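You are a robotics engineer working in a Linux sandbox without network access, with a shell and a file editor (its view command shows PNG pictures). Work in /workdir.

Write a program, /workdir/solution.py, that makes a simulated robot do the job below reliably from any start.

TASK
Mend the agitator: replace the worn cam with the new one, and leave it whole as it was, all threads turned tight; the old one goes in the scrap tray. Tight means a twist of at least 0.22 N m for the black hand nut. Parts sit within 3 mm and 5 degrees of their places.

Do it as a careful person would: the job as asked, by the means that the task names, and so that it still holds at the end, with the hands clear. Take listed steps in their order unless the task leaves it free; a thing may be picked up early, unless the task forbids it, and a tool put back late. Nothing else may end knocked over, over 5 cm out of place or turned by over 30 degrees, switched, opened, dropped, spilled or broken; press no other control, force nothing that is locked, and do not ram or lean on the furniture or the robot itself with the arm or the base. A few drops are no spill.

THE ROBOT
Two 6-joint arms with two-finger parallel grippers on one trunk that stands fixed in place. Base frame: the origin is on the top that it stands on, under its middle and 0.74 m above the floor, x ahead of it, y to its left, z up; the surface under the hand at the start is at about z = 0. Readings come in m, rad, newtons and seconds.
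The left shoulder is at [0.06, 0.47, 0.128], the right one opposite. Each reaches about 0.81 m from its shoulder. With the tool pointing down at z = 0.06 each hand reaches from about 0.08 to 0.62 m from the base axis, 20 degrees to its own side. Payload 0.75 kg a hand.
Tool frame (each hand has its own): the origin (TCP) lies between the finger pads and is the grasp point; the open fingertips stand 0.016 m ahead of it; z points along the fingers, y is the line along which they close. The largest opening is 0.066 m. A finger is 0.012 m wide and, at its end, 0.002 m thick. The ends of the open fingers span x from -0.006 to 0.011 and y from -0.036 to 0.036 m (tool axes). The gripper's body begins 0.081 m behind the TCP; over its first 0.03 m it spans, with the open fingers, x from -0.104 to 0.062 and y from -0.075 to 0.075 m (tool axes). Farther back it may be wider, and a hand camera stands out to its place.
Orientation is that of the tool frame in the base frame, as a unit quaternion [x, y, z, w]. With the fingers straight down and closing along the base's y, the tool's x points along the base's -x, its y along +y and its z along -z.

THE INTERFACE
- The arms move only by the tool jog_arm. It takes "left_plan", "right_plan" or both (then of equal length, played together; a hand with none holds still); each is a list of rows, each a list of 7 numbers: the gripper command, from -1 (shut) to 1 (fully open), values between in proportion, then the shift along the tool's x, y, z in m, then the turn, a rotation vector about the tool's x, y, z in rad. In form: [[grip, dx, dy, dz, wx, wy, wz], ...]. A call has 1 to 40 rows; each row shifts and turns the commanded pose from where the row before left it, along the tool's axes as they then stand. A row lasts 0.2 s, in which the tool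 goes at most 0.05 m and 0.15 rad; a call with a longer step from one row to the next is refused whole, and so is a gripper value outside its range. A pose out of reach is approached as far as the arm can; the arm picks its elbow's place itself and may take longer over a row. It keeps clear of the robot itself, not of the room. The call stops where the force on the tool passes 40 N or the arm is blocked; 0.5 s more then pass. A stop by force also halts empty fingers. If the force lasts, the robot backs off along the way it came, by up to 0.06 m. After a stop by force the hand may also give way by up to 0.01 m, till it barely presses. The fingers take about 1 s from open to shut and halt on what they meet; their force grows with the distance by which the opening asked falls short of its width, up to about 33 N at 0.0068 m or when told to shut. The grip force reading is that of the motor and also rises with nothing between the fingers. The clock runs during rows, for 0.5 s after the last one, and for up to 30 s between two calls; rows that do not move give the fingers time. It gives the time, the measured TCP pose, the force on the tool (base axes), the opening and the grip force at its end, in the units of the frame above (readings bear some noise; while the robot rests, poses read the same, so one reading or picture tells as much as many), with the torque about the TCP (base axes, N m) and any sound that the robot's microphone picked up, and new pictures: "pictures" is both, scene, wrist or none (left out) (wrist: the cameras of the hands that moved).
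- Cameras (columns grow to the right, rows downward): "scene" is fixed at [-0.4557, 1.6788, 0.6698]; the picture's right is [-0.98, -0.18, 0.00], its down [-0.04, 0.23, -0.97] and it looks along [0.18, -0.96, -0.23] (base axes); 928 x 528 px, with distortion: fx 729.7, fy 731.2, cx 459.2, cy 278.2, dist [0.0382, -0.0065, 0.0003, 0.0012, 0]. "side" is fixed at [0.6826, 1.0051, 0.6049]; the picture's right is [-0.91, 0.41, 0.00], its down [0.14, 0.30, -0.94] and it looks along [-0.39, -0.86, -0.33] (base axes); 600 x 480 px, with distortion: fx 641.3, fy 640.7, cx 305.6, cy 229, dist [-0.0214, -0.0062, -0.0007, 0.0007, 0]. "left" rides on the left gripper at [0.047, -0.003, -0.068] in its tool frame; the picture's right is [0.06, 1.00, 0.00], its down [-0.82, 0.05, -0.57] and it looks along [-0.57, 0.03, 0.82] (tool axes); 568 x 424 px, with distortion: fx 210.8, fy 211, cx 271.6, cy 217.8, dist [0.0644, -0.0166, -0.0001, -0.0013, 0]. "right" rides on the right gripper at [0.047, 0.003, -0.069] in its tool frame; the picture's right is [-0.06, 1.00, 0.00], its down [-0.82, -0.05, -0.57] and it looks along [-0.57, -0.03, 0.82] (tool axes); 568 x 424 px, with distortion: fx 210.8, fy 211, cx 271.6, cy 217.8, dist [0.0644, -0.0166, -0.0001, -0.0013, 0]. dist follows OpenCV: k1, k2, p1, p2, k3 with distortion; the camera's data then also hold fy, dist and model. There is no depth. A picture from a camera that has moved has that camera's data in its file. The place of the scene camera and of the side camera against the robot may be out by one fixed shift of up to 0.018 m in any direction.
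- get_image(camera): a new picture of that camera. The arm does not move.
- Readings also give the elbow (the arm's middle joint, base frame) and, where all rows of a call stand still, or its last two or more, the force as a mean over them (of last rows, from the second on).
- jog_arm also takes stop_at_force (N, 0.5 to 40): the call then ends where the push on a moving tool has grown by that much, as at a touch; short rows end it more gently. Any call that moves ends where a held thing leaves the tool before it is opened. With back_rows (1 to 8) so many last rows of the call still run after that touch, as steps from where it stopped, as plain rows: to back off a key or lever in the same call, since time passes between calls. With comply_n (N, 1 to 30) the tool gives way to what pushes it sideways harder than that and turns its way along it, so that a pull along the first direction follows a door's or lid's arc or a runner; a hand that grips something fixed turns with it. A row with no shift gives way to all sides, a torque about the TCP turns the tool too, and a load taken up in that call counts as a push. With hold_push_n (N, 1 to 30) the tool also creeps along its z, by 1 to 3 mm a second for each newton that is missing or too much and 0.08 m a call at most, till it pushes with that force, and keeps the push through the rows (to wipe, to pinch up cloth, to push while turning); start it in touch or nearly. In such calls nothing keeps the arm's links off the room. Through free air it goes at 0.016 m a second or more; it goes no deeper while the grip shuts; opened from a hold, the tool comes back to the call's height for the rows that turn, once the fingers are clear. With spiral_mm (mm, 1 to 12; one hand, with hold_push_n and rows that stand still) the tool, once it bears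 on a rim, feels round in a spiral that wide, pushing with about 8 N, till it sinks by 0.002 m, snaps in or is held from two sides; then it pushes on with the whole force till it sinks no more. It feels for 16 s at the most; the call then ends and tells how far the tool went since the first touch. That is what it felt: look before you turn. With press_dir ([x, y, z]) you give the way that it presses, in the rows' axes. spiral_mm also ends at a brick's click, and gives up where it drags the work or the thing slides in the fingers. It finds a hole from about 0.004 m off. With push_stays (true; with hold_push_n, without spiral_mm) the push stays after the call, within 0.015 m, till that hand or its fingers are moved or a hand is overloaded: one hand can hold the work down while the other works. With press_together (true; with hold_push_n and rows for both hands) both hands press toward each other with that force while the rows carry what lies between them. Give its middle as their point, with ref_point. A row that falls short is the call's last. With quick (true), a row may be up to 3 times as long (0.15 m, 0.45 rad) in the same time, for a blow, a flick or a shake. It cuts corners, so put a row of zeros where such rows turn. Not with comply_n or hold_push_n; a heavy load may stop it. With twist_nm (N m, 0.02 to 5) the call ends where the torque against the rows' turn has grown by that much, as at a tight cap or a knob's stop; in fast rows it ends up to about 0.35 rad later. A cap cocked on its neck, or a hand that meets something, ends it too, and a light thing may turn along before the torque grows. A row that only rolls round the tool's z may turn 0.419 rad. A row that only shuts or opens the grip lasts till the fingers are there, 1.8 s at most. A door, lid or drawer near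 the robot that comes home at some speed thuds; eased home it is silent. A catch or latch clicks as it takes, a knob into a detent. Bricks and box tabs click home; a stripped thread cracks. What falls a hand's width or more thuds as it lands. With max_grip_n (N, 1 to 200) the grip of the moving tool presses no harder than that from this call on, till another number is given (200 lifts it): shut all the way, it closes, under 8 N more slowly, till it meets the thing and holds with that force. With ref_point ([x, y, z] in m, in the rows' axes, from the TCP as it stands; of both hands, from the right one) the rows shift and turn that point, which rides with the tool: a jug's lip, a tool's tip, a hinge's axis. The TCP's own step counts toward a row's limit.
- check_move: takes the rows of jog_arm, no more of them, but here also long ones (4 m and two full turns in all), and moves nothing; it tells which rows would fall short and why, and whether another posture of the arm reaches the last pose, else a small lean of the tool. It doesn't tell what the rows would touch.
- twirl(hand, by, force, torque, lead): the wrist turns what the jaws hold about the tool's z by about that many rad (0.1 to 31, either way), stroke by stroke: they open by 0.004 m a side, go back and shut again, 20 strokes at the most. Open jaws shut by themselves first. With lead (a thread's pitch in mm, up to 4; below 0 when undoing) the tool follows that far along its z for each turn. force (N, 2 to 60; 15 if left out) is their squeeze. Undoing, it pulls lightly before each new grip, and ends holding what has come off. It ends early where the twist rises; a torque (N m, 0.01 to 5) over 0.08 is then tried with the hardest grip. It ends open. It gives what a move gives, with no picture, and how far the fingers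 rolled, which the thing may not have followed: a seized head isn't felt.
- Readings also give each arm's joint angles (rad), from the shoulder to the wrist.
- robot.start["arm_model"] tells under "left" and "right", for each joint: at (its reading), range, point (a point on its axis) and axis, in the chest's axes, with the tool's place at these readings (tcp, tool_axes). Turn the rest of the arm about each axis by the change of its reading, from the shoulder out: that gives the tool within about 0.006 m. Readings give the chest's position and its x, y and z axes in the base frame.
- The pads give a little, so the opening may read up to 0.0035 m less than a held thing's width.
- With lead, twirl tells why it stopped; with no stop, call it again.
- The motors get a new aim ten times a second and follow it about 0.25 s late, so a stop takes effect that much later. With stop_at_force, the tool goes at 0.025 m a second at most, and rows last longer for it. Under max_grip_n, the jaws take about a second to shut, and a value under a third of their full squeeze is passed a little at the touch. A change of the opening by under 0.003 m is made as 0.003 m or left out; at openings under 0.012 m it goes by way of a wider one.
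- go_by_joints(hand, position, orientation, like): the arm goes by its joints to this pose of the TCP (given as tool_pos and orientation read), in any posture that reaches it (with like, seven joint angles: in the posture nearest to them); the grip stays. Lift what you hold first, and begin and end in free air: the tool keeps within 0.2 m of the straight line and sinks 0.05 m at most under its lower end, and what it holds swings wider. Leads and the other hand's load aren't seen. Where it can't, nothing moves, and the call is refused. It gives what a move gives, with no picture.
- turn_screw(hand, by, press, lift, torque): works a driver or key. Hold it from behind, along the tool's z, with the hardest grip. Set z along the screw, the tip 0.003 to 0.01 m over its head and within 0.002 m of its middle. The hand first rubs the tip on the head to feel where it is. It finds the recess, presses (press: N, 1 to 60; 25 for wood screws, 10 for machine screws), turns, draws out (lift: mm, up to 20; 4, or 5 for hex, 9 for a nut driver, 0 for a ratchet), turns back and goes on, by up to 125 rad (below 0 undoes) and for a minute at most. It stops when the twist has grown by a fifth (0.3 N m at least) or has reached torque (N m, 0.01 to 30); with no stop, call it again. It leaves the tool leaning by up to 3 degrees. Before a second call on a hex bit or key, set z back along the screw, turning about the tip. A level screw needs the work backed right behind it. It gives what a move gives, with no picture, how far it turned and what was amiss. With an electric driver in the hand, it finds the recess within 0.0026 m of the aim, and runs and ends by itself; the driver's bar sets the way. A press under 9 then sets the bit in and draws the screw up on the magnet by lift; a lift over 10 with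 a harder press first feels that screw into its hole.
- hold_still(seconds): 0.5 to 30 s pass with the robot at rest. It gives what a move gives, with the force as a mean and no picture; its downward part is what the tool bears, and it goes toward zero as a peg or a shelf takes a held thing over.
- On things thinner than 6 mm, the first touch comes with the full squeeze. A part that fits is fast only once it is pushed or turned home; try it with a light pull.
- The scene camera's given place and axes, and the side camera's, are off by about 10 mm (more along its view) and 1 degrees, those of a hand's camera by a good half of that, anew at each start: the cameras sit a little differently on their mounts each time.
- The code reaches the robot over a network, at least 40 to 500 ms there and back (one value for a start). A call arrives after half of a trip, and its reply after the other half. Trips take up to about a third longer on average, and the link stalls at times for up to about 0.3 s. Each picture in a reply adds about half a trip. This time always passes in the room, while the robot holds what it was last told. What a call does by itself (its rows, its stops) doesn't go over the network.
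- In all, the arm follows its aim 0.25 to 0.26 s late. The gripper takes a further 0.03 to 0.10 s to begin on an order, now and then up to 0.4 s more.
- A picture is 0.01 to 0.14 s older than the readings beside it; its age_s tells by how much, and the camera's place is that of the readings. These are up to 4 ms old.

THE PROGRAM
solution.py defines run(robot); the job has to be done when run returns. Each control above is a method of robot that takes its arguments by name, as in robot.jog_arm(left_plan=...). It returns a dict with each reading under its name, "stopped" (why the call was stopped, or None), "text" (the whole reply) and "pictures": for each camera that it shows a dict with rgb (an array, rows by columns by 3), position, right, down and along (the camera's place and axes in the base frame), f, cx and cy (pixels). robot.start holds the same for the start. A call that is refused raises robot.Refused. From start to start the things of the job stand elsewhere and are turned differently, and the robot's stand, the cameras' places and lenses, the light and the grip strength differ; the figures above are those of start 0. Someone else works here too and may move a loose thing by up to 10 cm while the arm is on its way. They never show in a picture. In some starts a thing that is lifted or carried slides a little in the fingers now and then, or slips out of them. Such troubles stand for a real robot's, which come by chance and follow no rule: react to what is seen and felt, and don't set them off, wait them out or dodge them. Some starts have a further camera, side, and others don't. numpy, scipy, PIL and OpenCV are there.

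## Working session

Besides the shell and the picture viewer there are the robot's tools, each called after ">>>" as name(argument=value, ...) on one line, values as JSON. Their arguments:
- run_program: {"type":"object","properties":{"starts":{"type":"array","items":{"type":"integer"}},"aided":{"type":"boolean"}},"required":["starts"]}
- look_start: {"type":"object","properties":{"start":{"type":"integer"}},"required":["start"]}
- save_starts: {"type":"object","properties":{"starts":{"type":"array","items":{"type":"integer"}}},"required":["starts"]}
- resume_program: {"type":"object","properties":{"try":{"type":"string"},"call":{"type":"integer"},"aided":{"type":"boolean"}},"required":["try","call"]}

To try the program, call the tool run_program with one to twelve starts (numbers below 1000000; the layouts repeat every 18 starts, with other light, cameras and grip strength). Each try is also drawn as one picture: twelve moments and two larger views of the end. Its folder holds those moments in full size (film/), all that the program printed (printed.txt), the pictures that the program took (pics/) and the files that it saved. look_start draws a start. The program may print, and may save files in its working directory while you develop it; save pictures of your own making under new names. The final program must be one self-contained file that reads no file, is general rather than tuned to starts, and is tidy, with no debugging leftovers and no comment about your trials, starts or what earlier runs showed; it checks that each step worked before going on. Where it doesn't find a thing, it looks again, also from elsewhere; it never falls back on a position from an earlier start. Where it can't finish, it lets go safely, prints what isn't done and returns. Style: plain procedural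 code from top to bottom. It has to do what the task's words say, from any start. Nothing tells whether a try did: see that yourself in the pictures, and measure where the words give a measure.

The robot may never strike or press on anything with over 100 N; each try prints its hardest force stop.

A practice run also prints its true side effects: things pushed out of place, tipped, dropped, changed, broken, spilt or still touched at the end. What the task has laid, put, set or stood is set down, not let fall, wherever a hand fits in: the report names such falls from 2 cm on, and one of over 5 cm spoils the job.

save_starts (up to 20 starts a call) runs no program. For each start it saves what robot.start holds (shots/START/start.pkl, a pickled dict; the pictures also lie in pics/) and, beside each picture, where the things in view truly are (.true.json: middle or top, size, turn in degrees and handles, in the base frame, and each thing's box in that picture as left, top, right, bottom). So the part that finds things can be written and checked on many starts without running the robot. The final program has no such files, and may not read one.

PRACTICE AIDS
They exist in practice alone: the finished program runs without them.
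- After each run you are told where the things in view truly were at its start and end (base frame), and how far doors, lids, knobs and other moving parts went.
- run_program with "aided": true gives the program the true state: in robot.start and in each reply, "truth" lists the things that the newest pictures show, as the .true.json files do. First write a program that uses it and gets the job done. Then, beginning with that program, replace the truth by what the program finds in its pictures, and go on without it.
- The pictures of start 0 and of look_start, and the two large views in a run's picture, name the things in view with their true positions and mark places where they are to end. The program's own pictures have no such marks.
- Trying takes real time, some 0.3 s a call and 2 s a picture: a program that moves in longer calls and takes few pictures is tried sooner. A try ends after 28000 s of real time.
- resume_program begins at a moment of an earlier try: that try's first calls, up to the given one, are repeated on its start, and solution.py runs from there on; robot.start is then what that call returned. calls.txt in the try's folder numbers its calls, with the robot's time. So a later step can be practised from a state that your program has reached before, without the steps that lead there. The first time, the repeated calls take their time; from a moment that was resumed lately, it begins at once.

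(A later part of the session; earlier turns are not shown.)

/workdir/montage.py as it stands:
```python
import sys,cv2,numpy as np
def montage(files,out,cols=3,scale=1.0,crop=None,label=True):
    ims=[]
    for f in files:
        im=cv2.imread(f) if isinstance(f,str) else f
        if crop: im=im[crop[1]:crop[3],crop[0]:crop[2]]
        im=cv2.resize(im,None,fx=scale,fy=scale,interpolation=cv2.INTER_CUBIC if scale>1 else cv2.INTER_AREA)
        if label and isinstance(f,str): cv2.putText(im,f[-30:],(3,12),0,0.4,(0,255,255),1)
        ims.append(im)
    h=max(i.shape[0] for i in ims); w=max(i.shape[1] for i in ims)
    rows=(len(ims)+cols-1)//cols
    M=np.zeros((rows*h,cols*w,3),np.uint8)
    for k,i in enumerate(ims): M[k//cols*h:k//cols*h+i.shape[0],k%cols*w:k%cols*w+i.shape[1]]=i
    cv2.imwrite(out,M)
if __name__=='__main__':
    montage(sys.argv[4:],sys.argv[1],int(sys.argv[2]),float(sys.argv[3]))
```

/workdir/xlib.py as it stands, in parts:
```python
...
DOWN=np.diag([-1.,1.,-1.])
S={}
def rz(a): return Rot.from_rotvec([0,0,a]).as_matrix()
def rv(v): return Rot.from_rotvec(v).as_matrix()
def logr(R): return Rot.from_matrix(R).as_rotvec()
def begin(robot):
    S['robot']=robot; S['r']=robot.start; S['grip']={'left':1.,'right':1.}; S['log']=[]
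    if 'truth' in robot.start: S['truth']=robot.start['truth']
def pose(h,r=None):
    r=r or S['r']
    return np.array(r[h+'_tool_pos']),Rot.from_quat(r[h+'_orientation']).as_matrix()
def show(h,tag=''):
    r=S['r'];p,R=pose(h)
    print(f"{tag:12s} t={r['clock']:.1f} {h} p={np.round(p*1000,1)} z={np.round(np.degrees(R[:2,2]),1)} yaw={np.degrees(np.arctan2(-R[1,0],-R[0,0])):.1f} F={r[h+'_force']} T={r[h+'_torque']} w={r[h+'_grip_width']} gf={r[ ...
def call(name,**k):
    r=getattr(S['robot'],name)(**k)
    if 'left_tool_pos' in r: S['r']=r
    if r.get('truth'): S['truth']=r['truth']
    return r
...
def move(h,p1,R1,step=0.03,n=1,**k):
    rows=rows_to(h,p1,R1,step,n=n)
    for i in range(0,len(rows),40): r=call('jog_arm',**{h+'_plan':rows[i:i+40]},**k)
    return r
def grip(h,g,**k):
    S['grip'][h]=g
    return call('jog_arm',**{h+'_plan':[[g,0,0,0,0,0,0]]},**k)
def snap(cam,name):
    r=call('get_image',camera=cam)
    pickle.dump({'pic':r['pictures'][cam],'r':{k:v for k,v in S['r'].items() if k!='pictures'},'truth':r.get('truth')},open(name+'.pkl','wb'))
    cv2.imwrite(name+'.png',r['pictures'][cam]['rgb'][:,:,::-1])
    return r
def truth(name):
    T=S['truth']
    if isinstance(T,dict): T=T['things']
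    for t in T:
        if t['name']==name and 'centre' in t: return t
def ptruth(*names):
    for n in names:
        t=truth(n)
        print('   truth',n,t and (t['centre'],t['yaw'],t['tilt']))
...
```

```bash
cd /workdir/runs/002_start0; ls . pics film; head -c 9000 printed.txt; cd /workdir; python3 -c "
from montage import *
montage([f'runs/002_start0/a{i}.png' for i in range(0,4)],'v/a.png',2,1.6)"
```

```text
.:
a0.pkl
a0.png
a1.pkl
a1.png
a2.pkl
a2.png
a3.pkl
a3.png
a4.pkl
a4.png
calls.txt
film
film.png
pics
printed.txt
solution.py

film:
00_0s.png
01_6s.png
02_6s.png
03_11s.png
04_17s.png
05_22s.png
06_22s.png
07_28s.png
08_34s.png
09_42s.png
10_42s.png
11_43s.png

pics:
000_left.json
000_left.png
000_right.json
000_right.png
000_scene.json
000_scene.png
000_side.json
000_side.png
008_right.json
008_right.png
046_right.json
046_right.png
049_left.json
049_left.png
054_left.json
054_left.png
055_side.json
055_side.png
/workdir/runs/002_start0 ['.link', 'solution.py', 'printed.txt', 'pics'] True
<class 'list'> [{'name': 'agitator base', 'centre': [0.218, -0.028, 0.096], 'size': [0.18, 0.18, 0.192], 'yaw': -53.0, 'tilt': 0, 'foot_top_z': [0.0, 0.192]}, {'name': 'agitator auger', 'centre': [0.218, -0.028, 0.09], 'size': [0.052, 0.049, 0.07], 'yaw': -53.0, 'tilt': 0, 'foot_top_z': [0.055, 0.125]}, {'name': '
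start        t=0.0 right p=[ 307.8 -174.6  302.3] z=[-0.8 -1. ] yaw=0.2 F=[-0.5, -0.5, 0.4] T=[0.02, -0.03, 0.02] w=0.066 gf=0.0 st=None
zero         t=1.0 right p=[ 308.2 -173.8  302.8] z=[-0.7 -0.8] yaw=0.2 F=[1.9, 2.5, 2.2] T=[-0.04, 0.03, 0.04] w=0.066 gf=0.1 st=None
clock: 1.0
left_tool_pos: [0.2792, 0.0736, 0.3006]
left_orientation: [0.003, 1.0, 0.009, -0.006]
left_force: [3.2, -4.8, 3.2]
left_mean force: [2.83, -4.37, 3.15]
left_torque: [0.08, 0.04, 0.0]
left_grip_width: 0.066
left_grasp_force: 0.0
left_joint angles: [1.065, 0.463, 0.0, 0.658, 0.002, 2.044, 1.059]
left_elbow: [0.151, 0.3062, 0.3699]
right_tool_pos: [0.3082, -0.1738, 0.3028]
right_orientation: [-0.002, 1.0, -0.007, -0.006]
right_force: [1.9, 2.5, 2.2]
right_mean force: [1.81, 2.19, 2.07]
right_torque: [-0.04, 0.03, 0.04]
right_grip_width: 0.066
right_grasp_force: 0.1
right_joint angles: [0.873, 0.147, 0.0, 1.133, 0.002, 1.881, 0.867]
right_elbow: [0.126, -0.3908, 0.4161]
right joints allow a turn about the tool's z of: [2.094, -3.84]
chest position: [-0.0, 0.0002, 0.128]
chest axes: [[1.0, 0.0, 0.0], [0.0, 1.0, 0.0], [0.0, 0.0, 1.0]]
dict_keys(['stopped', 'text', 'clock', 'left_tool_pos', 'left_orientation', 'left_force', 'left_mean force', 'left_torque', 'left_grip_width', 'left_grasp_force', 'left_joint angles', 'left_elbow', 'right_tool_pos', 'right_orientation', 'right_force', 'right_mean force', 'right_torque', 'right_grip_width', 'right_grasp_force', 'right_joint angles', 'right_elbow', "right joints allow a turn about the tool's z of", 'chest position', 'chest axes', 'truth', 'pictures'])
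zero         t=2.0 right p=[ 308.2 -173.8  302.8] z=[-0.7 -0.8] yaw=0.2 F=[1.7, 2.7, 1.5] T=[-0.11, 0.02, -0.05] w=0.066 gf=0.0 st=None
away         t=4.0 left p=[251.6 278.7 283.7] z=[-0.2 -0.2] yaw=-0.0 F=[2.3, -2.3, 1.5] T=[0.06, -0.03, 0.05] w=0.066 gf=0.1 st=None
above        t=5.8 right p=[220.2 -29.1 298.2] z=[ 0.  -0.6] yaw=0.2 F=[-2.8, -9.3, -6.9] T=[0.06, 0.04, 0.11] w=0.066 gf=0.1 st=None
above        t=6.5 right p=[218.5 -28.2 299.4] z=[ 0.1 -0.3] yaw=-0.3 F=[-1.8, -7.9, -4.7] T=[-0.01, 0.03, 0.07] w=0.066 gf=0.1 st=None
above        t=7.3 right p=[217.5 -26.3 299.7] z=[-0.2  0.2] yaw=-0.1 F=[-1.4, -3.6, -1.8] T=[0.07, -0.06, -0.05] w=0.066 gf=0.0 st=None
dict_keys(['stopped', 'text', 'taken', 'truth', 'pictures']) taken
(1, 0, 0)    t=8.2 right p=[217.8 -25.7 296.9] z=[-0.2  0.1] yaw=-0.1 F=[4.0, 8.0, 4.2] T=[-0.08, 0.0, 0.02] w=0.066 gf=0.2 st=None
(1, 0, 0)    t=9.0 right p=[217.6 -25.1 293.9] z=[-0.3 -0.2] yaw=-0.1 F=[4.8, 10.3, 5.2] T=[-0.12, 0.0, 0.05] w=0.066 gf=0.0 st=None
(1, 0, 0)    t=9.8 right p=[216.2 -24.7 293.9] z=[-0.3 -0.2] yaw=0.1 F=[2.4, 5.5, 1.8] T=[0.05, -0.03, 0.06] w=0.066 gf=0.0 st=None
(1, 0, 0)    t=10.6 right p=[215.2 -24.4 293.9] z=[-0.3 -0.3] yaw=0.1 F=[1.3, 4.7, 2.1] T=[0.05, -0.05, 0.05] w=0.066 gf=0.1 st=None
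(1, 0, 0)    t=11.4 right p=[215.  -24.3 293.9] z=[-0.3 -0.3] yaw=0.1 F=[1.6, 4.6, 1.6] T=[0.03, -0.04, 0.06] w=0.066 gf=0.0 st=None
(-1, 0, 0)   t=12.2 right p=[214.7 -25.2 294. ] z=[-0.3 -0.5] yaw=0.1 F=[-0.8, -3.9, -4.9] T=[0.09, -0.06, 0.05] w=0.066 gf=0.1 st=None
(-1, 0, 0)   t=13.0 right p=[214.7 -25.2 294. ] z=[-0.3 -0.5] yaw=0.1 F=[-0.5, -1.4, -2.7] T=[0.04, -0.05, 0.04] w=0.066 gf=0.0 st=None
(-1, 0, 0)   t=13.8 right p=[214.6 -25.5 295.1] z=[-0.3 -0.3] yaw=0.1 F=[-2.0, -3.9, -4.5] T=[0.05, -0.08, -0.01] w=0.066 gf=0.1 st=None
(-1, 0, 0)   t=14.6 right p=[214.6 -25.5 295.1] z=[-0.3 -0.3] yaw=0.1 F=[-0.9, -4.2, -4.5] T=[0.03, -0.04, 0.04] w=0.066 gf=0.1 st=None
(-1, 0, 0)   t=15.6 right p=[214.4 -26.1 300.2] z=[-0.2  0.1] yaw=0.1 F=[-1.5, -4.1, -3.7] T=[-0.07, 0.0, 0.02] w=0.066 gf=0.0 st=None
(0, 1, 0)    t=16.4 right p=[214.6 -25.9 300.5] z=[-0.1  0.2] yaw=0.1 F=[-2.2, -6.9, -5.8] T=[-0.01, 0.05, 0.04] w=0.066 gf=0.0 st=None
(0, 1, 0)    t=17.1 right p=[215.2 -25.1 302.3] z=[-0.   0.5] yaw=0.1 F=[-2.5, -8.2, -5.9] T=[0.09, -0.01, 0.05] w=0.066 gf=0.1 st=None
(0, 1, 0)    t=18.1 right p=[215.4 -24.4 302.3] z=[-0.   0.5] yaw=0.1 F=[-2.0, -7.1, -4.6] T=[-0.02, 0.08, 0.08] w=0.066 gf=0.2 st=None
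(0, 1, 0)    t=18.9 right p=[215.5 -23.9 301.9] z=[-0.   0.5] yaw=0.1 F=[-2.3, -8.6, -5.5] T=[0.09, 0.0, 0.08] w=0.066 gf=0.0 st=None
(0, 1, 0)    t=19.9 right p=[215.8 -22.9 302.5] z=[-0.   0.5] yaw=0.1 F=[-1.4, -5.5, -1.6] T=[0.0, 0.02, 0.05] w=0.066 gf=0.2 st=None
(0, -1, 0)   t=20.8 right p=[216.3 -21.1 294.9] z=[-0.2 -0.1] yaw=0.1 F=[3.0, 8.0, 4.9] T=[0.0, 0.08, 0.07] w=0.066 gf=0.0 st=None
(0, -1, 0)   t=21.6 right p=[216.5 -20.8 294. ] z=[-0.2 -0.2] yaw=0.1 F=[3.0, 8.3, 4.4] T=[0.0, 0.0, 0.06] w=0.066 gf=0.0 st=None
(0, -1, 0)   t=22.4 right p=[216.5 -20.8 294. ] z=[-0.2 -0.2] yaw=0.1 F=[3.7, 7.5, 4.0] T=[0.04, 0.01, 0.02] w=0.066 gf=0.1 st=None
(0, -1, 0)   t=23.1 right p=[216.  -21.9 294.3] z=[-0.2 -0.2] yaw=0.1 F=[3.1, 9.7, 6.4] T=[-0.03, 0.04, 0.01] w=0.066 gf=0.0 st=None
(0, -1, 0)   t=23.9 right p=[216.  -21.9 294.2] z=[-0.2 -0.3] yaw=0.1 F=[3.5, 9.6, 5.8] T=[-0.06, 0.03, 0.03] w=0.066 gf=0.0 st=None
(0, 0, 1)    t=24.7 right p=[215.7 -22.4 293.3] z=[-0.2 -0.2] yaw=0.1 F=[3.8, 10.5, 5.6] T=[-0.03, 0.04, -0.01] w=0.066 gf=0.1 st=None
(0, 0, 1)    t=25.5 right p=[215.6 -22.8 292.9] z=[-0.2 -0.2] yaw=0.1 F=[3.7, 10.2, 6.5] T=[-0.04, 0.07, 0.04] w=0.066 gf=0.0 st=None
(0, 0, 1)    t=26.3 right p=[215.8 -22.5 292.5] z=[-0.2 -0.2] yaw=0.1 F=[3.4, 10.3, 5.4] T=[-0.06, 0.05, 0.03] w=0.066 gf=0.0 st=None
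(0, 0, 1)    t=27.1 right p=[215.5 -23.3 291.1] z=[-0.2 -0.2] yaw=-0.0 F=[3.4, 10.6, 5.0] T=[-0.05, 0.03, 0.01] w=0.066 gf=0.1 st=None
(0, 0, 1)    t=27.9 right p=[215.5 -23.3 291. ] z=[-0.2 -0.2] yaw=-0.0 F=[3.9, 10.1, 6.2] T=[-0.06, 0.04, 0.01] w=0.066 gf=0.0 st=None
(0, 0, -1)   t=28.6 right p=[215.4 -23.9 291.7] z=[-0.2 -0.2] yaw=-0.0 F=[3.1, 10.2, 5.2] T=[-0.03, 0.07, -0.06] w=0.066 gf=0.1 st=None
(0, 0, -1)   t=29.4 right p=[215.3 -24.3 291.8] z=[-0.3 -0.3] yaw=-0.0 F=[0.6, 1.4, -0.7] T=[0.08, 0.02, 0.02] w=0.066 gf=0.0 st=None
(0, 0, -1)   t=30.2 right p=[215.2 -25.3 292. ] z=[-0.3 -0.5] yaw=-0.0 F=[-1.3, -2.0, -4.5] T=[0.1, -0.01, -0.02] w=0.066 gf=0.1 st=None
(0, 0, -1)   t=31.0 right p=[214.7 -25.5 293.1] z=[-0.3 -0.6] yaw=0.1 F=[-0.7, -2.9, -4.2] T=[0.07, 0.01, -0.04] w=0.066 gf=0.1 st=None
(0, 0, -1)   t=31.8 right p=[214.5 -26.6 297.8] z=[-0.2 -0.2] yaw=0.1 F=[-2.5, -5.4, -4.9] T=[0.07, 0.03, -0.01] w=0.066 gf=0.1 st=None
above        t=32.8 right p=[216.8 -22.8 247.2] z=[-0.3 -0.2] yaw=0.1 F=[3.0, 10.3, 4.1] T=[-0.05, 0.06, -0.03] w=0.066 gf=0.0 st=None
above        t=33.6 right p=[218.4 -28.1 250.1] z=[0.1 0.2] yaw=0.2 F=[3.4, 7.9, 4.4] T=[-0.08, 0.1, -0.01] w=0.066 gf=0.1 st=None
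cam          t=35.9 left p=[292.4 285.5  71.7] z=[ 0.5 -0.7] yaw=0.3 F=[-0.3, -0.4, 2.0] T=[0.05, 0.04, 0.06] w=0.066 gf=0.1 st=None
cam          t=36.7 left p=[292.6 286.8  66.1] z=[-0.3  0.3] yaw=-0.1 F=[-3.3, 1.3, 0.5] T=[-0.05, -0.05, 0.08] w=0.066 gf=0.1 st=None
[[-1.42727521e-16  1.00000000e+00  1.70096036e-16]
 [ 6.42787610e-01  2.22044605e-16 -7.66044443e-01]
 [-7.66044443e-01  0.00000000e+00 -6.42787610e-01]]
side         t=41.6 left p=[218.1  64.4 167.5] z=[  0.5 -44. ] yaw=-91.1 F=[-2.0, 2.5, 0.4] T=[0.04, -0.03, 0.05] w=0.066 gf=0.1 st=None
side         t=42.4 left p=[218.4  60.3 161. ] z=[ -0.3 -44. ] yaw=-89.8 F=[-1.4, 3.4, -0.6] T=[0.01, -0.03, 0.01] w=0.066 gf=0.0 st=None
```

View /workdir/v/a.png

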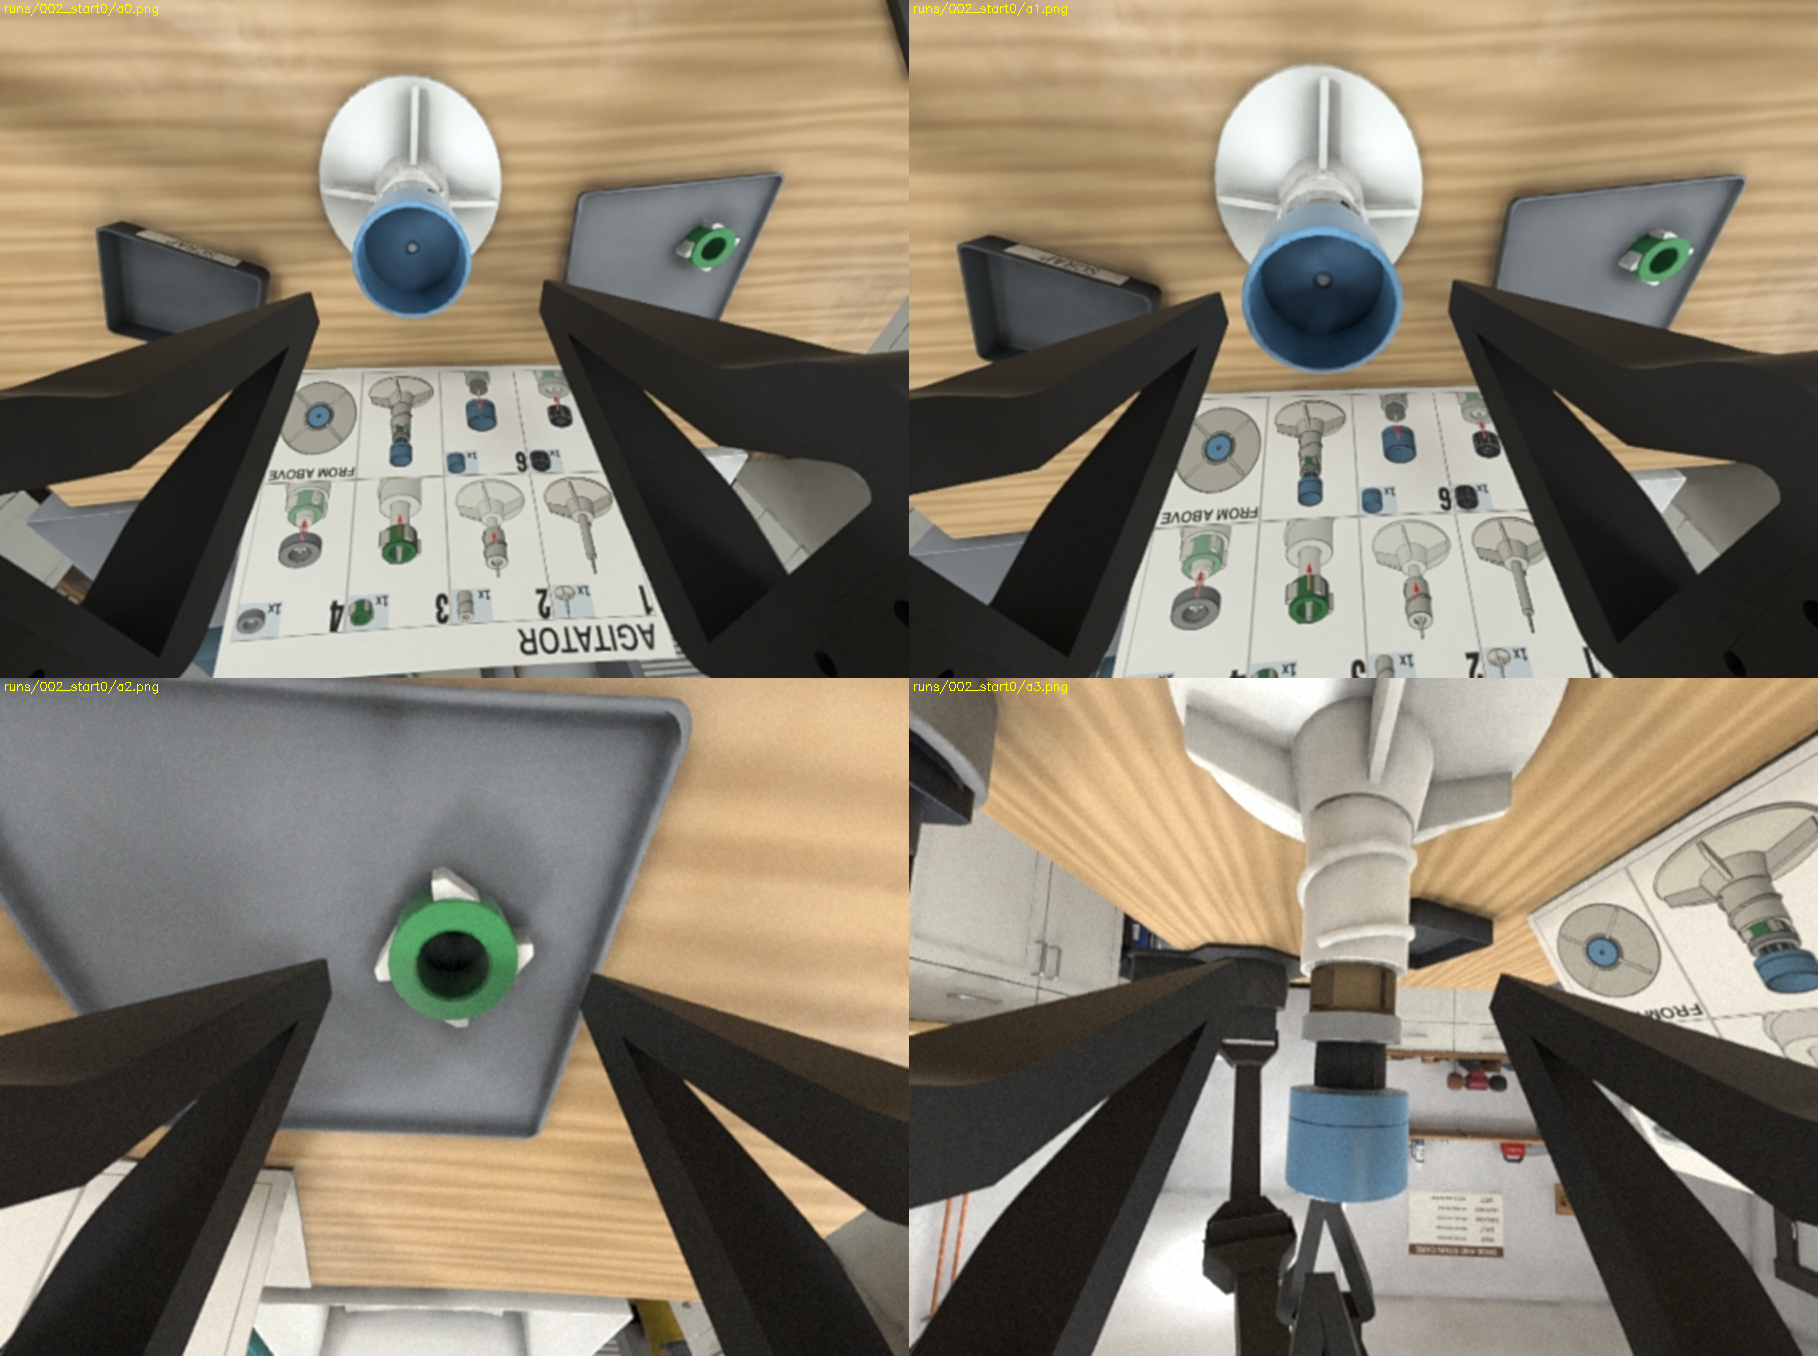

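```bash
cd /workdir; cat >> xlib.py <<'E'
def fk(h,q,model=None):
    m=(model or S['robot'].start['arm_model'])[h]
    R=np.eye(3);t=np.zeros(3);axes=[];pts=[]
    for i in range(7):
        a=np.array(m['axis'][i]);p=np.array(m['point'][i])
        if not a.any(): continue
        a=a/np.linalg.norm(a)
        aw=R@a;pw=R@p+t;axes.append(aw);pts.append(pw)
        Ri=rv(aw*(q[i]-m['at'][i]));R=Ri@R;t=Ri@(t-pw)+pw
    tcp=R@np.array(m['tcp'])+t
    J=np.array([np.r_[np.cross(a,tcp-p),a] for a,p in zip(axes,pts)]).T
    return tcp+[0,0,0.128],R@np.array(m['tool_axes']).T,J
E
cat > e2.py <<'E'
def run(robot):
    begin(robot)
    move('left',[0.25,0.28,0.28],DOWN)
    P=np.array([0.218,-0.028,0.28])
    r=call('go_by_joints',hand='right',position=P.tolist(),orientation=[0,1,0,0]); show('right','gbj')
    cmd=P.copy(); log=[]
    def rec(tag):
        r=S['r'];p,R=pose('right');_,_,J=fk('right',r['right_joint angles'])
        e=np.linalg.solve(J,np.r_[p-cmd,logr(R@DOWN.T)])
        F=np.array(r['right_force']);tau=-J.T@np.r_[F,r['right_torque']]
        log.append((tag,cmd.copy(),p,R,r['right_joint angles'],F,r['right_torque'],r['clock']))
        print(f"{tag:10s} t={r['clock']:5.1f} err={np.round((p-cmd)*1000,1)} qcmd={np.round(np.linalg.solve(J,np.r_[cmd-P,0,0,0])*1000,0)} qerr={np.round(e*1000,0)} tau={np.round(tau[:3],1)}")
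    rec('gbj')
    call('hold_still',seconds=3);rec('hold')
    def step(d,n=1,z=0):
        nonlocal cmd
        d=np.array(d)*0.001
        call('jog_arm',right_plan=[[1,*(DOWN.T@d/n).tolist(),0,0,0]]*n+[[1,0,0,0,0,0,0]]*z);cmd=cmd+d;rec(str((d*1000).round(1).tolist()))
    for d in [(0,1,0)]*4+[(0,-1,0)]*4: step(d)
    call('hold_still',seconds=3);rec('hold')
    for d in [(0,5,0)]*3+[(0,-5,0)]*3: step(d)
    call('hold_still',seconds=3);rec('hold')
    for d in [(5,0,0)]*3+[(-5,0,0)]*3: step(d)
    for d in [(0,0,5)]*4+[(0,0,-5)]*6+[(0,0,10)]: step(d)
    for k in range(2):
        step((0,0,40),4);step((0,0,-40),4)
    for k in range(2):
        step((0,0,40),4);step((0,0,-40),10,3)
    for d in [(0,.3,0)]*3+[(0,-.3,0)]*3: step(d)
    for d in [(0,0,0)]*3: step(d)
    pickle.dump(log,open('log.pkl','wb'))
E
cat xlib.py e2.py > solution.py
```

```text
(no output)
```

>>> run_program(starts=[0])

```text
start 0: the program ran to its end; ended at 61 s after 53 calls; force stops 0; side effects: none; picture: runs/003_start0/film.png
truly, at the start (base frame, m): agitator base middle [0.218, -0.028, 0.096], turned -53.0 degrees; agitator auger middle [0.218, -0.028, 0.09], turned -53.0 degrees; new cam middle [0.295, 0.285, 0.016], turned -90.0 degrees; thrust ring middle [0.218, -0.028, 0.153], turned -53.0 degrees; black hand nut middle [0.218, -0.028, 0.169], turned -53.0 degrees; blue softener cap middle [0.218, -0.028, 0.201], turned -53.0 degrees; worn cam middle [0.218, -0.028, 0.136], turned -53.0 degrees; scrap tray top [0.308, -0.278, 0.005], turned -115.0 degrees; scrap tray middle [0.308, -0.278, 0.015], turned -115.0 degrees; agitator leaflet middle [0.53, -0.021, 0.133], turned -95.0 degrees; spares tray middle [0.315, 0.24, 0.007], turned -90.0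 degrees
truly, at the end (base frame, m): agitator base middle [0.218, -0.028, 0.096], turned -53.0 degrees; agitator auger middle [0.218, -0.028, 0.09], turned -53.0 degrees; new cam middle [0.295, 0.285, 0.016], turned -90.0 degrees; thrust ring middle [0.218, -0.028, 0.153], turned -53.0 degrees; black hand nut middle [0.218, -0.028, 0.169], turned -53.0 degrees; blue softener cap middle [0.218, -0.028, 0.201], turned -53.0 degrees; worn cam middle [0.218, -0.028, 0.136], turned -53.0 degrees; scrap tray top [0.308, -0.278, 0.005], turned -115.0 degrees; spares tray middle [0.315, 0.24, 0.007], turned -90.0 degrees; agitator leaflet middle [0.53, -0.021, 0.133], turned -95.0 degrees; scrap tray middle [0.308, -0.278, 0.015], turned -115.0 degrees
0.3 err=[  1.4   0.  -11.4] qcmd=[-0.000e+00  6.240e+02 -1.364e+03  1.000e+00  7.400e+02  2.000e+00] qerr=[  -3. -159.  353.   -1. -192.   -1.] tau=[0.4 0.4 0.2]
[0.0, 0.0, -40.0] t= 41.7 err=[  2.6   2.6 -23.5] qcmd=[ 0. -0. -0.  0.  0. -0.] qerr=[ -4.  17.  54.   2. -35.   0.] tau=[-0.2  0.6  2.2]
[0.0, 0.0, 40.0] t= 43.1 err=[  1.3  -0.7 -15.1] qcmd=[-0.000e+00  5.660e+02 -1.248e+03  1.000e+00  6.820e+02  2.000e+00] qerr=[  -3. -132.  314.    1. -161.   -1.] tau=[ 0.2 -0.3 -0.7]
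[0.0, 0.0, -40.0] t= 44.5 err=[  1.8   0.9 -23.7] qcmd=[ 0. -0. -0.  0.  0. -0.] qerr=[ -4.   7.  72.   2. -42.   1.] tau=[0.3 0.9 2.3]
[0.0, 0.0, 40.0] t= 45.9 err=[  1.   -0.5 -15. ] qcmd=[-0.000e+00  7.490e+02 -1.617e+03  1.000e+00  8.680e+02  2.000e+00] qerr=[  -3. -174.  399.    1. -203.   -1.] tau=[ 0.5 -0.6 -0.8]
[0.0, 0.0, -40.0] t= 49.1 err=[  2.4   2.6 -22. ] qcmd=[ 0. -0. -0.  0.  0. -0.] qerr=[ -3.  16.  51.   0. -33.   1.] tau=[-0.2  0.3  1.6]
[0.0, 0.0, 40.0] t= 50.4 err=[  1.6   0.  -15.8] qcmd=[-0.000e+00  6.090e+02 -1.336e+03  1.000e+00  7.260e+02  2.000e+00] qerr=[  -3. -136.  326.    1. -169.   -1.] tau=[ 0.3  0.  -0.7]
[0.0, 0.0, -40.0] t= 53.6 err=[  1.8   1.5 -22.1] qcmd=[ 0. -0. -0.  0.  0. -0.] qerr=[ -3.   9.  62.   0. -38.   1.] tau=[0.2 0.7 2.2]
[0.0, 0.3, 0.0] t= 54.4 err=[  1.8   1.2 -22.1] qcmd=[ 0.  2. -3.  0.  1.  0.] qerr=[ -3.   8.  65.   0. -39.   1.] tau=[0.2 0.5 2. ]
[0.0, 0.3, 0.0] t= 55.2 err=[  1.8   0.9 -22. ] qcmd=[ 0.  3. -5.  0.  2.  0.] qerr=[ -3.   6.  67.   0. -39.   1.] tau=[ 0.3 -0.1  1. ]
[0.0, 0.3, 0.0] t= 56.0 err=[  1.8   0.7 -22. ] qcmd=[ 1.  5. -8.  0.  3.  1.] qerr=[ -3.   5.  69.   0. -40.   1.] tau=[ 0.5 -0.4  0.1]
[0.0, -0.3, 0.0] t= 56.8 err=[  1.8   1.  -22. ] qcmd=[ 0.  3. -5.  0.  2.  0.] qerr=[ -3.   7.  67.   0. -39.   1.] tau=[ 0.4 -0.1  0.1]
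[0.0, -0.3, 0.0] t= 57.5 err=[  1.8   1.3 -22. ] qcmd=[ 0.  2. -3.  0.  1.  0.] qerr=[ -3.   8.  64.   0. -38.   1.] tau=[ 0.2 -0.2  0. ]
[0.0, -0.3, 0.0] t= 58.3 err=[  1.8   1.6 -22. ] qcmd=[ 0. -0. -0.  0.  0. -0.] qerr=[ -3.  10.  61.   0. -37.   1.] tau=[-0.2 -0.6 -0.2]
[0.0, 0.0, 0.0] t= 59.1 err=[  1.8   1.6 -22. ] qcmd=[ 0. -0. -0.  0.  0. -0.] qerr=[ -3.  10.  61.   0. -37.   1.] tau=[0.2 0.  0.1]
[0.0, 0.0, 0.0] t= 59.9 err=[  1.8   1.6 -22. ] qcmd=[ 0. -0. -0.  0.  0. -0.] qerr=[ -3.  10.  61.   0. -37.   1.] tau=[ 0.3 -0.6 -0.1]
[0.0, 0.0, 0.0] t= 60.7 err=[  1.8   1.6 -22. ] qcmd=[ 0. -0. -0.  0.  0. -0.] qerr=[ -3.  10.  61.   0. -37.   1.] tau=[ 0.1 -1.  -0.4]
```

```bash
cd /workdir; cat $(ls -d runs/* | tail -1)/printed.txt
```

```text
gbj          t=3.2 right p=[217.4 -28.6 271. ] z=[-0.5 -1.1] yaw=0.6 F=[-4.3, -8.0, -5.8] T=[0.01, -0.01, 0.03] w=0.066 gf=0.0 st=None
gbj        t=  3.2 err=[-0.6 -0.6 -9. ] qcmd=[ 0. -0. -0.  0.  0. -0.] qerr=[  1.   1.  31.   1. -10.  -9.] tau=[-0.7 -1.4 -2.4]
hold       t=  6.8 err=[-0.5 -0.4 -8.7] qcmd=[ 0. -0. -0.  0.  0. -0.] qerr=[ 0.  3. 27.  1. -8. -9.] tau=[-0.2 -0.8 -2.2]
[0.0, 1.0, 0.0] t=  7.6 err=[-0.1 -1.1 -8.2] qcmd=[  1.   6. -10.   0.   4.   1.] qerr=[-1.  1. 29.  1. -8. -9.] tau=[-0.1 -1.1 -2.3]
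[0.0, 1.0, 0.0] t=  8.4 err=[ 0.2 -1.  -8.8] qcmd=[  1.  12. -20.   0.   8.   1.] qerr=[ -1.   0.  31.   1. -10.  -9.] tau=[ 0.4 -0.9 -2.1]
[0.0, 1.0, 0.0] t=  9.2 err=[ 0.4 -0.8 -9.5] qcmd=[  2.  18. -30.   0.  12.   2.] qerr=[ -2.   0.  34.   1. -13.  -9.] tau=[ 0.1 -1.2 -2.4]
[0.0, 1.0, 0.0] t= 10.0 err=[ 1.  -1.  -8.5] qcmd=[  3.  24. -41.   0.  17.   3.] qerr=[ -3.   2.  27.   1.  -8. -11.] tau=[-0.1 -0.9 -2.1]
[0.0, -1.0, 0.0] t= 10.8 err=[ 1.  -0.  -8.2] qcmd=[  2.  18. -31.   0.  13.   2.] qerr=[ -2.   9.  15.   1.  -2. -10.] tau=[-0.2 -1.1 -2.3]
[0.0, -1.0, 0.0] t= 11.6 err=[ 1.1  1.7 -9.9] qcmd=[  1.  12. -20.   0.   8.   1.] qerr=[-1. 15. 10.  1. -3. -9.] tau=[-0.2  1.   1.7]
[0.0, -1.0, 0.0] t= 12.5 err=[  0.9   2.6 -15.5] qcmd=[  1.   6. -10.   0.   4.   1.] qerr=[ -1.  19.  23.   2. -12.  -6.] tau=[0.1 1.  2.2]
[0.0, -1.0, 0.0] t= 13.3 err=[  0.9   3.5 -15.6] qcmd=[ 0. -0. -0.  0.  0. -0.] qerr=[ 0. 27. 11.  1. -5. -3.] tau=[-0.3  1.4  2.1]
hold       t= 16.9 err=[  0.9   3.5 -15.6] qcmd=[ 0. -0. -0.  0.  0. -0.] qerr=[ 0. 27. 11.  1. -5. -3.] tau=[-0.5  0.9  2. ]
[0.0, 5.0, 0.0] t= 17.7 err=[ 1.5 -0.7 -9.3] qcmd=[  4.  31. -53.   0.  22.   4.] qerr=[-3.  5. 25. -0. -7. -5.] tau=[ 0.1 -1.4 -2.4]
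[0.0, 5.0, 0.0] t= 18.5 err=[ 2.8 -1.4 -8.9] qcmd=[   7.   69. -121.    0.   52.    7.] qerr=[ -7.   1.  32.   1. -11.  -5.] tau=[ 0.4 -1.1 -2.2]
[0.0, 5.0, 0.0] t= 19.5 err=[ 3.3 -0.3 -8.3] qcmd=[  10.  127. -229.    0.  102.   11.] qerr=[-7. 10. 13.  1. -1. -5.] tau=[-0.2 -1.4 -2.2]
[0.0, -5.0, 0.0] t= 20.4 err=[  3.    3.9 -16.2] qcmd=[   7.   74. -132.    0.   58.    7.] qerr=[-3. 35. -3.  1.  2.  1.] tau=[0.4 1.1 2.4]
[0.0, -5.0, 0.0] t= 21.2 err=[  1.5   4.8 -15.2] qcmd=[  3.  33. -58.   0.  25.   4.] qerr=[  0.  40. -14.   1.   8.   4.] tau=[-0.   0.5  2.2]
[0.0, -5.0, 0.0] t= 21.9 err=[  0.    5.  -15.9] qcmd=[ 0. -0. -0.  0.  0. -0.] qerr=[ 3. 35. -3.  1.  2.  7.] tau=[-0.   0.7  2.3]
hold       t= 25.5 err=[  0.    4.9 -16.1] qcmd=[ 0. -0. -0.  0.  0. -0.] qerr=[ 3. 34. -0.  1.  0.  7.] tau=[-0.   0.6  2.2]
[5.0, 0.0, 0.0] t= 26.3 err=[ -3.2   3.6 -14. ] qcmd=[-10.  11. -18.  -0.   8. -10.] qerr=[ 9. 24. 10.  1.  1. 11.] tau=[ 0.  -1.1 -1.5]
[5.0, 0.0, 0.0] t= 27.1 err=[ -3.1   1.8 -10.1] qcmd=[-20.  23. -39.  -1.  16. -20.] qerr=[ 7. 12. 17.  1. -2.  9.] tau=[-0.6 -1.1 -2.1]
[5.0, 0.0, 0.0] t= 27.9 err=[-3.9  1.9 -8.8] qcmd=[-29.  36. -63.  -1.  27. -29.] qerr=[ 9.  7. 20.  1. -5. 11.] tau=[-0.  -1.2 -2.3]
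[-5.0, 0.0, 0.0] t= 28.7 err=[  1.3   2.4 -10.2] qcmd=[-19.  24. -41.  -1.  17. -20.] qerr=[-1. 19.  4.  0. -1.  1.] tau=[-0.2  0.8  1.7]
[-5.0, 0.0, 0.0] t= 29.4 err=[  3.    3.5 -13.6] qcmd=[-10.  12. -20.  -0.   8. -10.] qerr=[-4. 33. -8.  1.  5. -1.] tau=[0.  0.6 2. ]
[-5.0, 0.0, 0.0] t= 30.2 err=[  3.2   2.5 -15. ] qcmd=[ 0. -0. -0.  0.  0. -0.] qerr=[-5. 29.  4.  0.  1. -3.] tau=[-0.1  0.7  2.3]
[0.0, 0.0, 5.0] t= 31.0 err=[  2.7   0.8 -18. ] qcmd=[ -0.  12. -38.   0.  26.   0.] qerr=[ -5.  16.  38.   1. -15.  -3.] tau=[-0.2 -1.8 -1.6]
[0.0, 0.0, 5.0] t= 31.8 err=[  2.  -1. -11.] qcmd=[ -0.  29. -87.   0.  57.   0.] qerr=[ -5.   1.  39.   1. -14.  -3.] tau=[ 0.2 -1.3 -2.2]
[0.0, 0.0, 5.0] t= 32.6 err=[  2.4   0.1 -10.2] qcmd=[  -0.   53. -149.    0.   95.    0.] qerr=[-5.  6. 27.  2. -9. -3.] tau=[ 0.1 -1.1 -2.1]
[0.0, 0.0, 5.0] t= 33.4 err=[ 2.3  0.  -9.6] qcmd=[  -0.   90. -235.    0.  145.    0.] qerr=[-5.  5. 28.  2. -9. -2.] tau=[ 0.3 -1.4 -2.1]
[0.0, 0.0, -5.0] t= 34.2 err=[ 3.2  2.1 -6.7] qcmd=[  -0.   64. -170.    0.  106.    0.] qerr=[ -5.  23. -15.   1.   8.  -3.] tau=[-0.2  0.8  0.5]
[0.0, 0.0, -5.0] t= 35.0 err=[  3.6   4.6 -16.5] qcmd=[ -0.  32. -93.   0.  61.   0.] qerr=[-4. 38. -5.  0.  2.  0.] tau=[-0.   0.7  2.1]
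[0.0, 0.0, -5.0] t= 35.7 err=[  2.8   3.5 -16.1] qcmd=[ -0.  13. -41.   0.  28.   0.] qerr=[-3. 31.  6.  0. -2.  1.] tau=[-0.4  0.7  2.3]
[0.0, 0.0, -5.0] t= 36.5 err=[  3.1   4.1 -15.5] qcmd=[ 0. -0. -0.  0.  0. -0.] qerr=[-3. 37. -8.  0.  5.  1.] tau=[0.3 0.5 2.2]
[0.0, 0.0, -5.0] t= 37.3 err=[  2.9   3.4 -15.1] qcmd=[  0. -10.  35.  -0. -25.  -0.] qerr=[-3. 34. -4.  0.  4.  1.] tau=[0.  0.7 2.2]
[0.0, 0.0, -5.0] t= 38.1 err=[  2.8   2.8 -13.9] qcmd=[  0. -18.  66.  -0. -47.  -0.] qerr=[-4. 34. -7.  0.  8.  0.] tau=[-0.2  0.4  2.1]
[0.0, 0.0, 10.0] t= 38.9 err=[  1.6  -0.4 -13.4] qcmd=[ 0. -0. -0.  0.  0. -0.] qerr=[-3. 15. 24. -0. -2.  1.] tau=[ 0.5 -1.3 -1.4]
[0.0, 0.0, 40.0] t= 40.3 err=[  1.4   0.  -11.4] qcmd=[-0.000e+00  6.240e+02 -1.364e+03  1.000e+00  7.400e+02  2.000e+00] qerr=[  -3. -159.  353.   -1. -192.   -1.] tau=[0.4 0.4 0.2]
[0.0, 0.0, -40.0] t= 41.7 err=[  2.6   2.6 -23.5] qcmd=[ 0. -0. -0.  0.  0. -0.] qerr=[ -4.  17.  54.   2. -35.   0.] tau=[-0.2  0.6  2.2]
[0.0, 0.0, 40.0] t= 43.1 err=[  1.3  -0.7 -15.1] qcmd=[-0.000e+00  5.660e+02 -1.248e+03  1.000e+00  6.820e+02  2.000e+00] qerr=[  -3. -132.  314.    1. -161.   -1.] tau=[ 0.2 -0.3 -0.7]
[0.0, 0.0, -40.0] t= 44.5 err=[  1.8   0.9 -23.7] qcmd=[ 0. -0. -0.  0.  0. -0.] qerr=[ -4.   7.  72.   2. -42.   1.] tau=[0.3 0.9 2.3]
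[0.0, 0.0, 40.0] t= 45.9 err=[  1.   -0.5 -15. ] qcmd=[-0.000e+00  7.490e+02 -1.617e+03  1.000e+00  8.680e+02  2.000e+00] qerr=[  -3. -174.  399.    1. -203.   -1.] tau=[ 0.5 -0.6 -0.8]
[0.0, 0.0, -40.0] t= 49.1 err=[  2.4   2.6 -22. ] qcmd=[ 0. -0. -0.  0.  0. -0.] qerr=[ -3.  16.  51.   0. -33.   1.] tau=[-0.2  0.3  1.6]
[0.0, 0.0, 40.0] t= 50.4 err=[  1.6   0.  -15.8] qcmd=[-0.000e+00  6.090e+02 -1.336e+03  1.000e+00  7.260e+02  2.000e+00] qerr=[  -3. -136.  326.    1. -169.   -1.] tau=[ 0.3  0.  -0.7]
[0.0, 0.0, -40.0] t= 53.6 err=[  1.8   1.5 -22.1] qcmd=[ 0. -0. -0.  0.  0. -0.] qerr=[ -3.   9.  62.   0. -38.   1.] tau=[0.2 0.7 2.2]
[0.0, 0.3, 0.0] t= 54.4 err=[  1.8   1.2 -22.1] qcmd=[ 0.  2. -3.  0.  1.  0.] qerr=[ -3.   8.  65.   0. -39.   1.] tau=[0.2 0.5 2. ]
[0.0, 0.3, 0.0] t= 55.2 err=[  1.8   0.9 -22. ] qcmd=[ 0.  3. -5.  0.  2.  0.] qerr=[ -3.   6.  67.   0. -39.   1.] tau=[ 0.3 -0.1  1. ]
[0.0, 0.3, 0.0] t= 56.0 err=[  1.8   0.7 -22. ] qcmd=[ 1.  5. -8.  0.  3.  1.] qerr=[ -3.   5.  69.   0. -40.   1.] tau=[ 0.5 -0.4  0.1]
[0.0, -0.3, 0.0] t= 56.8 err=[  1.8   1.  -22. ] qcmd=[ 0.  3. -5.  0.  2.  0.] qerr=[ -3.   7.  67.   0. -39.   1.] tau=[ 0.4 -0.1  0.1]
[0.0, -0.3, 0.0] t= 57.5 err=[  1.8   1.3 -22. ] qcmd=[ 0.  2. -3.  0.  1.  0.] qerr=[ -3.   8.  64.   0. -38.   1.] tau=[ 0.2 -0.2  0. ]
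[0.0, -0.3, 0.0] t= 58.3 err=[  1.8   1.6 -22. ] qcmd=[ 0. -0. -0.  0.  0. -0.] qerr=[ -3.  10.  61.   0. -37.   1.] tau=[-0.2 -0.6 -0.2]
[0.0, 0.0, 0.0] t= 59.1 err=[  1.8   1.6 -22. ] qcmd=[ 0. -0. -0.  0.  0. -0.] qerr=[ -3.  10.  61.   0. -37.   1.] tau=[0.2 0.  0.1]
[0.0, 0.0, 0.0] t= 59.9 err=[  1.8   1.6 -22. ] qcmd=[ 0. -0. -0.  0.  0. -0.] qerr=[ -3.  10.  61.   0. -37.   1.] tau=[ 0.3 -0.6 -0.1]
[0.0, 0.0, 0.0] t= 60.7 err=[  1.8   1.6 -22. ] qcmd=[ 0. -0. -0.  0.  0. -0.] qerr=[ -3.  10.  61.   0. -37.   1.] tau=[ 0.1 -1.  -0.4]
```

```bash
cd /workdir; cat >> xlib.py <<'E'
def settle(h,p1,R1,n=3,tol=0.0008):
    move(h,p1,R1)
    for i in range(n):
        p,R=pose(h)
        if np.linalg.norm(p-p1)<tol and np.linalg.norm(logr(R.T@R1))<0.008: break
        move(h,p1,R1)
def shift(h,d,n=None,z=0,**k):
    p,R=pose(h);d=np.array(d,float);n=n or int(np.ceil(np.linalg.norm(d)/0.02))
    return call('jog_arm',**{h+'_plan':[[S['grip'][h],*(R.T@d/n).tolist(),0,0,0]]*n+[[S['grip'][h],0,0,0,0,0,0]]*z},**k)
def extra(r):
    print('   >>',[l for l in r['text'].split('\n') if not l.startswith(('left_','right_','chest','clock'))])
def width(w): return float(np.clip(w/0.033-1,-1,1))
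ALL=['agitator base','agitator auger','worn cam','thrust ring','black hand nut','blue softener cap','new cam']
E
cat > e3.py <<'E'
def run(robot):
    begin(robot)
    A=np.array(truth('agitator base')['centre']); A[2]=0
    move('left',[0.25,0.2,0.28],DOWN)
    RL=rz(-np.radians(75))@rv([0,-np.radians(50),0])@DOWN
    settle('left',A+[-0.025,0.11,0.16],RL); show('left','side')
    R=rz(np.radians(70))@DOWN
    settle('right',A+[0,0,0.255],R); show('right','above')
    snap('right','a0')
    settle('right',A+[0,0,0.211],R); show('right','at cap')
    snap('right','a1');snap('left','a2')
    r=grip('right',-1,max_grip_n=15); show('right','grip'); extra(r); ptruth(*ALL)
    for i in range(8):
        r=shift('right',[0,0,0.005],z=2); show('right','lift'); extra(r); ptruth('agitator base','blue softener cap')
    snap('right','a3');snap('left','a4')
    P=np.array([0.16,-0.19,0.26])
    move('right',P,R)
    settle('right',[P[0],P[1],0.05],R); show('right','over table')
    r=shift('right',[0,0,-0.04],stop_at_force=5); show('right','down'); extra(r); ptruth('blue softener cap')
    grip('right',1); ptruth('blue softener cap')
    move('right',P,R)
    settle('right',A+[0,0,0.22],R); show('right','above')
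    snap('right','a5');snap('left','a6')
    settle('right',A+[0,0,0.18],R); show('right','at nut')
    snap('right','a7');snap('left','a8')
    r=call('twirl',hand='right',by=-3.0,force=20,lead=-1.5); show('right','twirl'); extra(r); ptruth(*ALL)
    snap('left','a9')
E
cat xlib.py e3.py > solution.py
```

```text
(no output)
```

>>> run_program(starts=[0], aided=true)

```text
start 0: the program ran to its end; ended at 53 s after 49 calls; force stops 5, the hardest at 59 N; side effects: none; picture: runs/004_start0/film.png
truly, at the start (base frame, m): agitator base middle [0.218, -0.028, 0.096], turned -53.0 degrees; agitator auger middle [0.218, -0.028, 0.09], turned -53.0 degrees; new cam middle [0.295, 0.285, 0.016], turned -90.0 degrees; thrust ring middle [0.218, -0.028, 0.153], turned -53.0 degrees; black hand nut middle [0.218, -0.028, 0.169], turned -53.0 degrees; blue softener cap middle [0.218, -0.028, 0.201], turned -53.0 degrees; worn cam middle [0.218, -0.028, 0.136], turned -53.0 degrees; scrap tray top [0.308, -0.278, 0.005], turned -115.0 degrees; scrap tray middle [0.308, -0.278, 0.015], turned -115.0 degrees; agitator leaflet middle [0.53, -0.021, 0.133], turned -95.0 degrees; spares tray middle [0.315, 0.24, 0.007], turned -90.0 degrees
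truly, at the end (base frame, m): agitator base middle [0.202, -0.183, 0.096], turned -51.0 degrees; agitator auger middle [0.202, -0.183, 0.09], turned -51.0 degrees; new cam middle [0.295, 0.285, 0.016], turned -90.0 degrees; thrust ring middle [0.202, -0.183, 0.153], turned -51.0 degrees; black hand nut middle [0.202, -0.183, 0.169], turned -51.0 degrees; blue softener cap middle [0.202, -0.183, 0.201], turned -53.0 degrees; worn cam middle [0.202, -0.183, 0.136], turned -51.0 degrees; scrap tray top [0.317, -0.283, 0.005], turned -119.0 degrees; spares tray middle [0.315, 0.24, 0.007], turned -90.0 degrees; agitator leaflet middle [0.53, -0.021, 0.133], turned -95.0 degrees; scrap tray middle [0.317, -0.283, 0.015], turned -119.0 degrees
]", 'stops so far: 1, the hardest at 40 N']
   truth agitator base ([0.217, -0.031, 0.121], -51.0, 5)
   truth blue softener cap ([0.226, -0.033, 0.226], -51.0, 5)
lift         t=29.7 right p=[210.  -27.4 255.9] z=[0.4 0.8] yaw=71.2 F=[-2.8, -9.3, -12.3] T=[0.07, 0.01, 0.0] w=0.0023 gf=16.7 st=None
   >> ["right joints allow a turn about the tool's z of: [2.967, -2.967]", 'stops so far: 1, the hardest at 40 N']
   truth agitator base ([0.217, -0.031, 0.125], -51.0, 5)
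   truth blue softener cap ([0.225, -0.033, 0.23], -51.0, 5)
over table   t=36.5 right p=[ 165.2 -168.1  206.5] z=[ 4.  13.2] yaw=69.1 F=[-0.3, -0.8, -0.9] T=[0.22, -0.05, 0.01] w=0.0027 gf=15.5 st=stopped in row 3 (right hand): the force on the tool passed its limit at 48 N (the readings are from after the stop); the commanded pose is now the measured one
down         t=37.7 right p=[ 165.3 -167.8  206.4] z=[ 4.1 13.3] yaw=69.2 F=[-0.6, -0.6, 1.9] T=[-0.01, -0.01, -0.03] w=0.0027 gf=14.8 st=stopped in row 1 (right hand): the force on the tool changed by as much as was asked; the commanded pose now lies on the row's line, as far along as the tool got
   >> ["right joints allow a turn about the tool's z of: [2.967, -2.967]", 'stops so far: 5, the hardest at 59 N', "stopped in row 1 (right hand): the force on the tool changed by as much as was asked; the commanded pose now lies on the row's line, as far along as the tool got"]
   truth blue softener cap ([0.181, -0.172, 0.201], -54.0, 0)
   truth blue softener cap ([0.204, -0.182, 0.201], -53.0, 0)
above        t=44.5 right p=[217.2 -28.1 219.8] z=[0. 0.] yaw=70.0 F=[2.7, 8.1, 1.5] T=[-0.04, -0.04, -0.04] w=0.0655 gf=0.1 st=None
at nut       t=48.1 right p=[217.1 -29.3 180.3] z=[-0.1 -0.2] yaw=70.0 F=[-1.0, -2.7, -2.4] T=[0.06, -0.09, -0.09] w=0.0655 gf=0.1 st=None
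twirl        t=52.7 right p=[218.1 -27.8 181.8] z=[-0.2  0.4] yaw=70.0 F=[0.2, 1.5, 0.3] T=[-0.05, 0.02, 0.01] w=0.0 gf=2.4 st=the jaws are shut, and hold nothing
   >> ['stops so far: 5, the hardest at 59 N', 'fingers rolled: 0.0', 'strokes: 0', 'stopped: the jaws are shut, and hold nothing']
   truth agitator base ([0.202, -0.183, 0.096], -51.0, 0)
   truth agitator auger ([0.202, -0.183, 0.09], -51.0, 0)
   truth worn cam ([0.202, -0.183, 0.136], -51.0, 0)
   truth thrust ring ([0.202, -0.183, 0.153], -51.0, 0)
   truth black hand nut ([0.202, -0.183, 0.169], -51.0, 0)
   truth blue softener cap ([0.202, -0.183, 0.201], -53.0, 0)
   truth new cam ([0.295, 0.285, 0.016], -90.0, 0)
```

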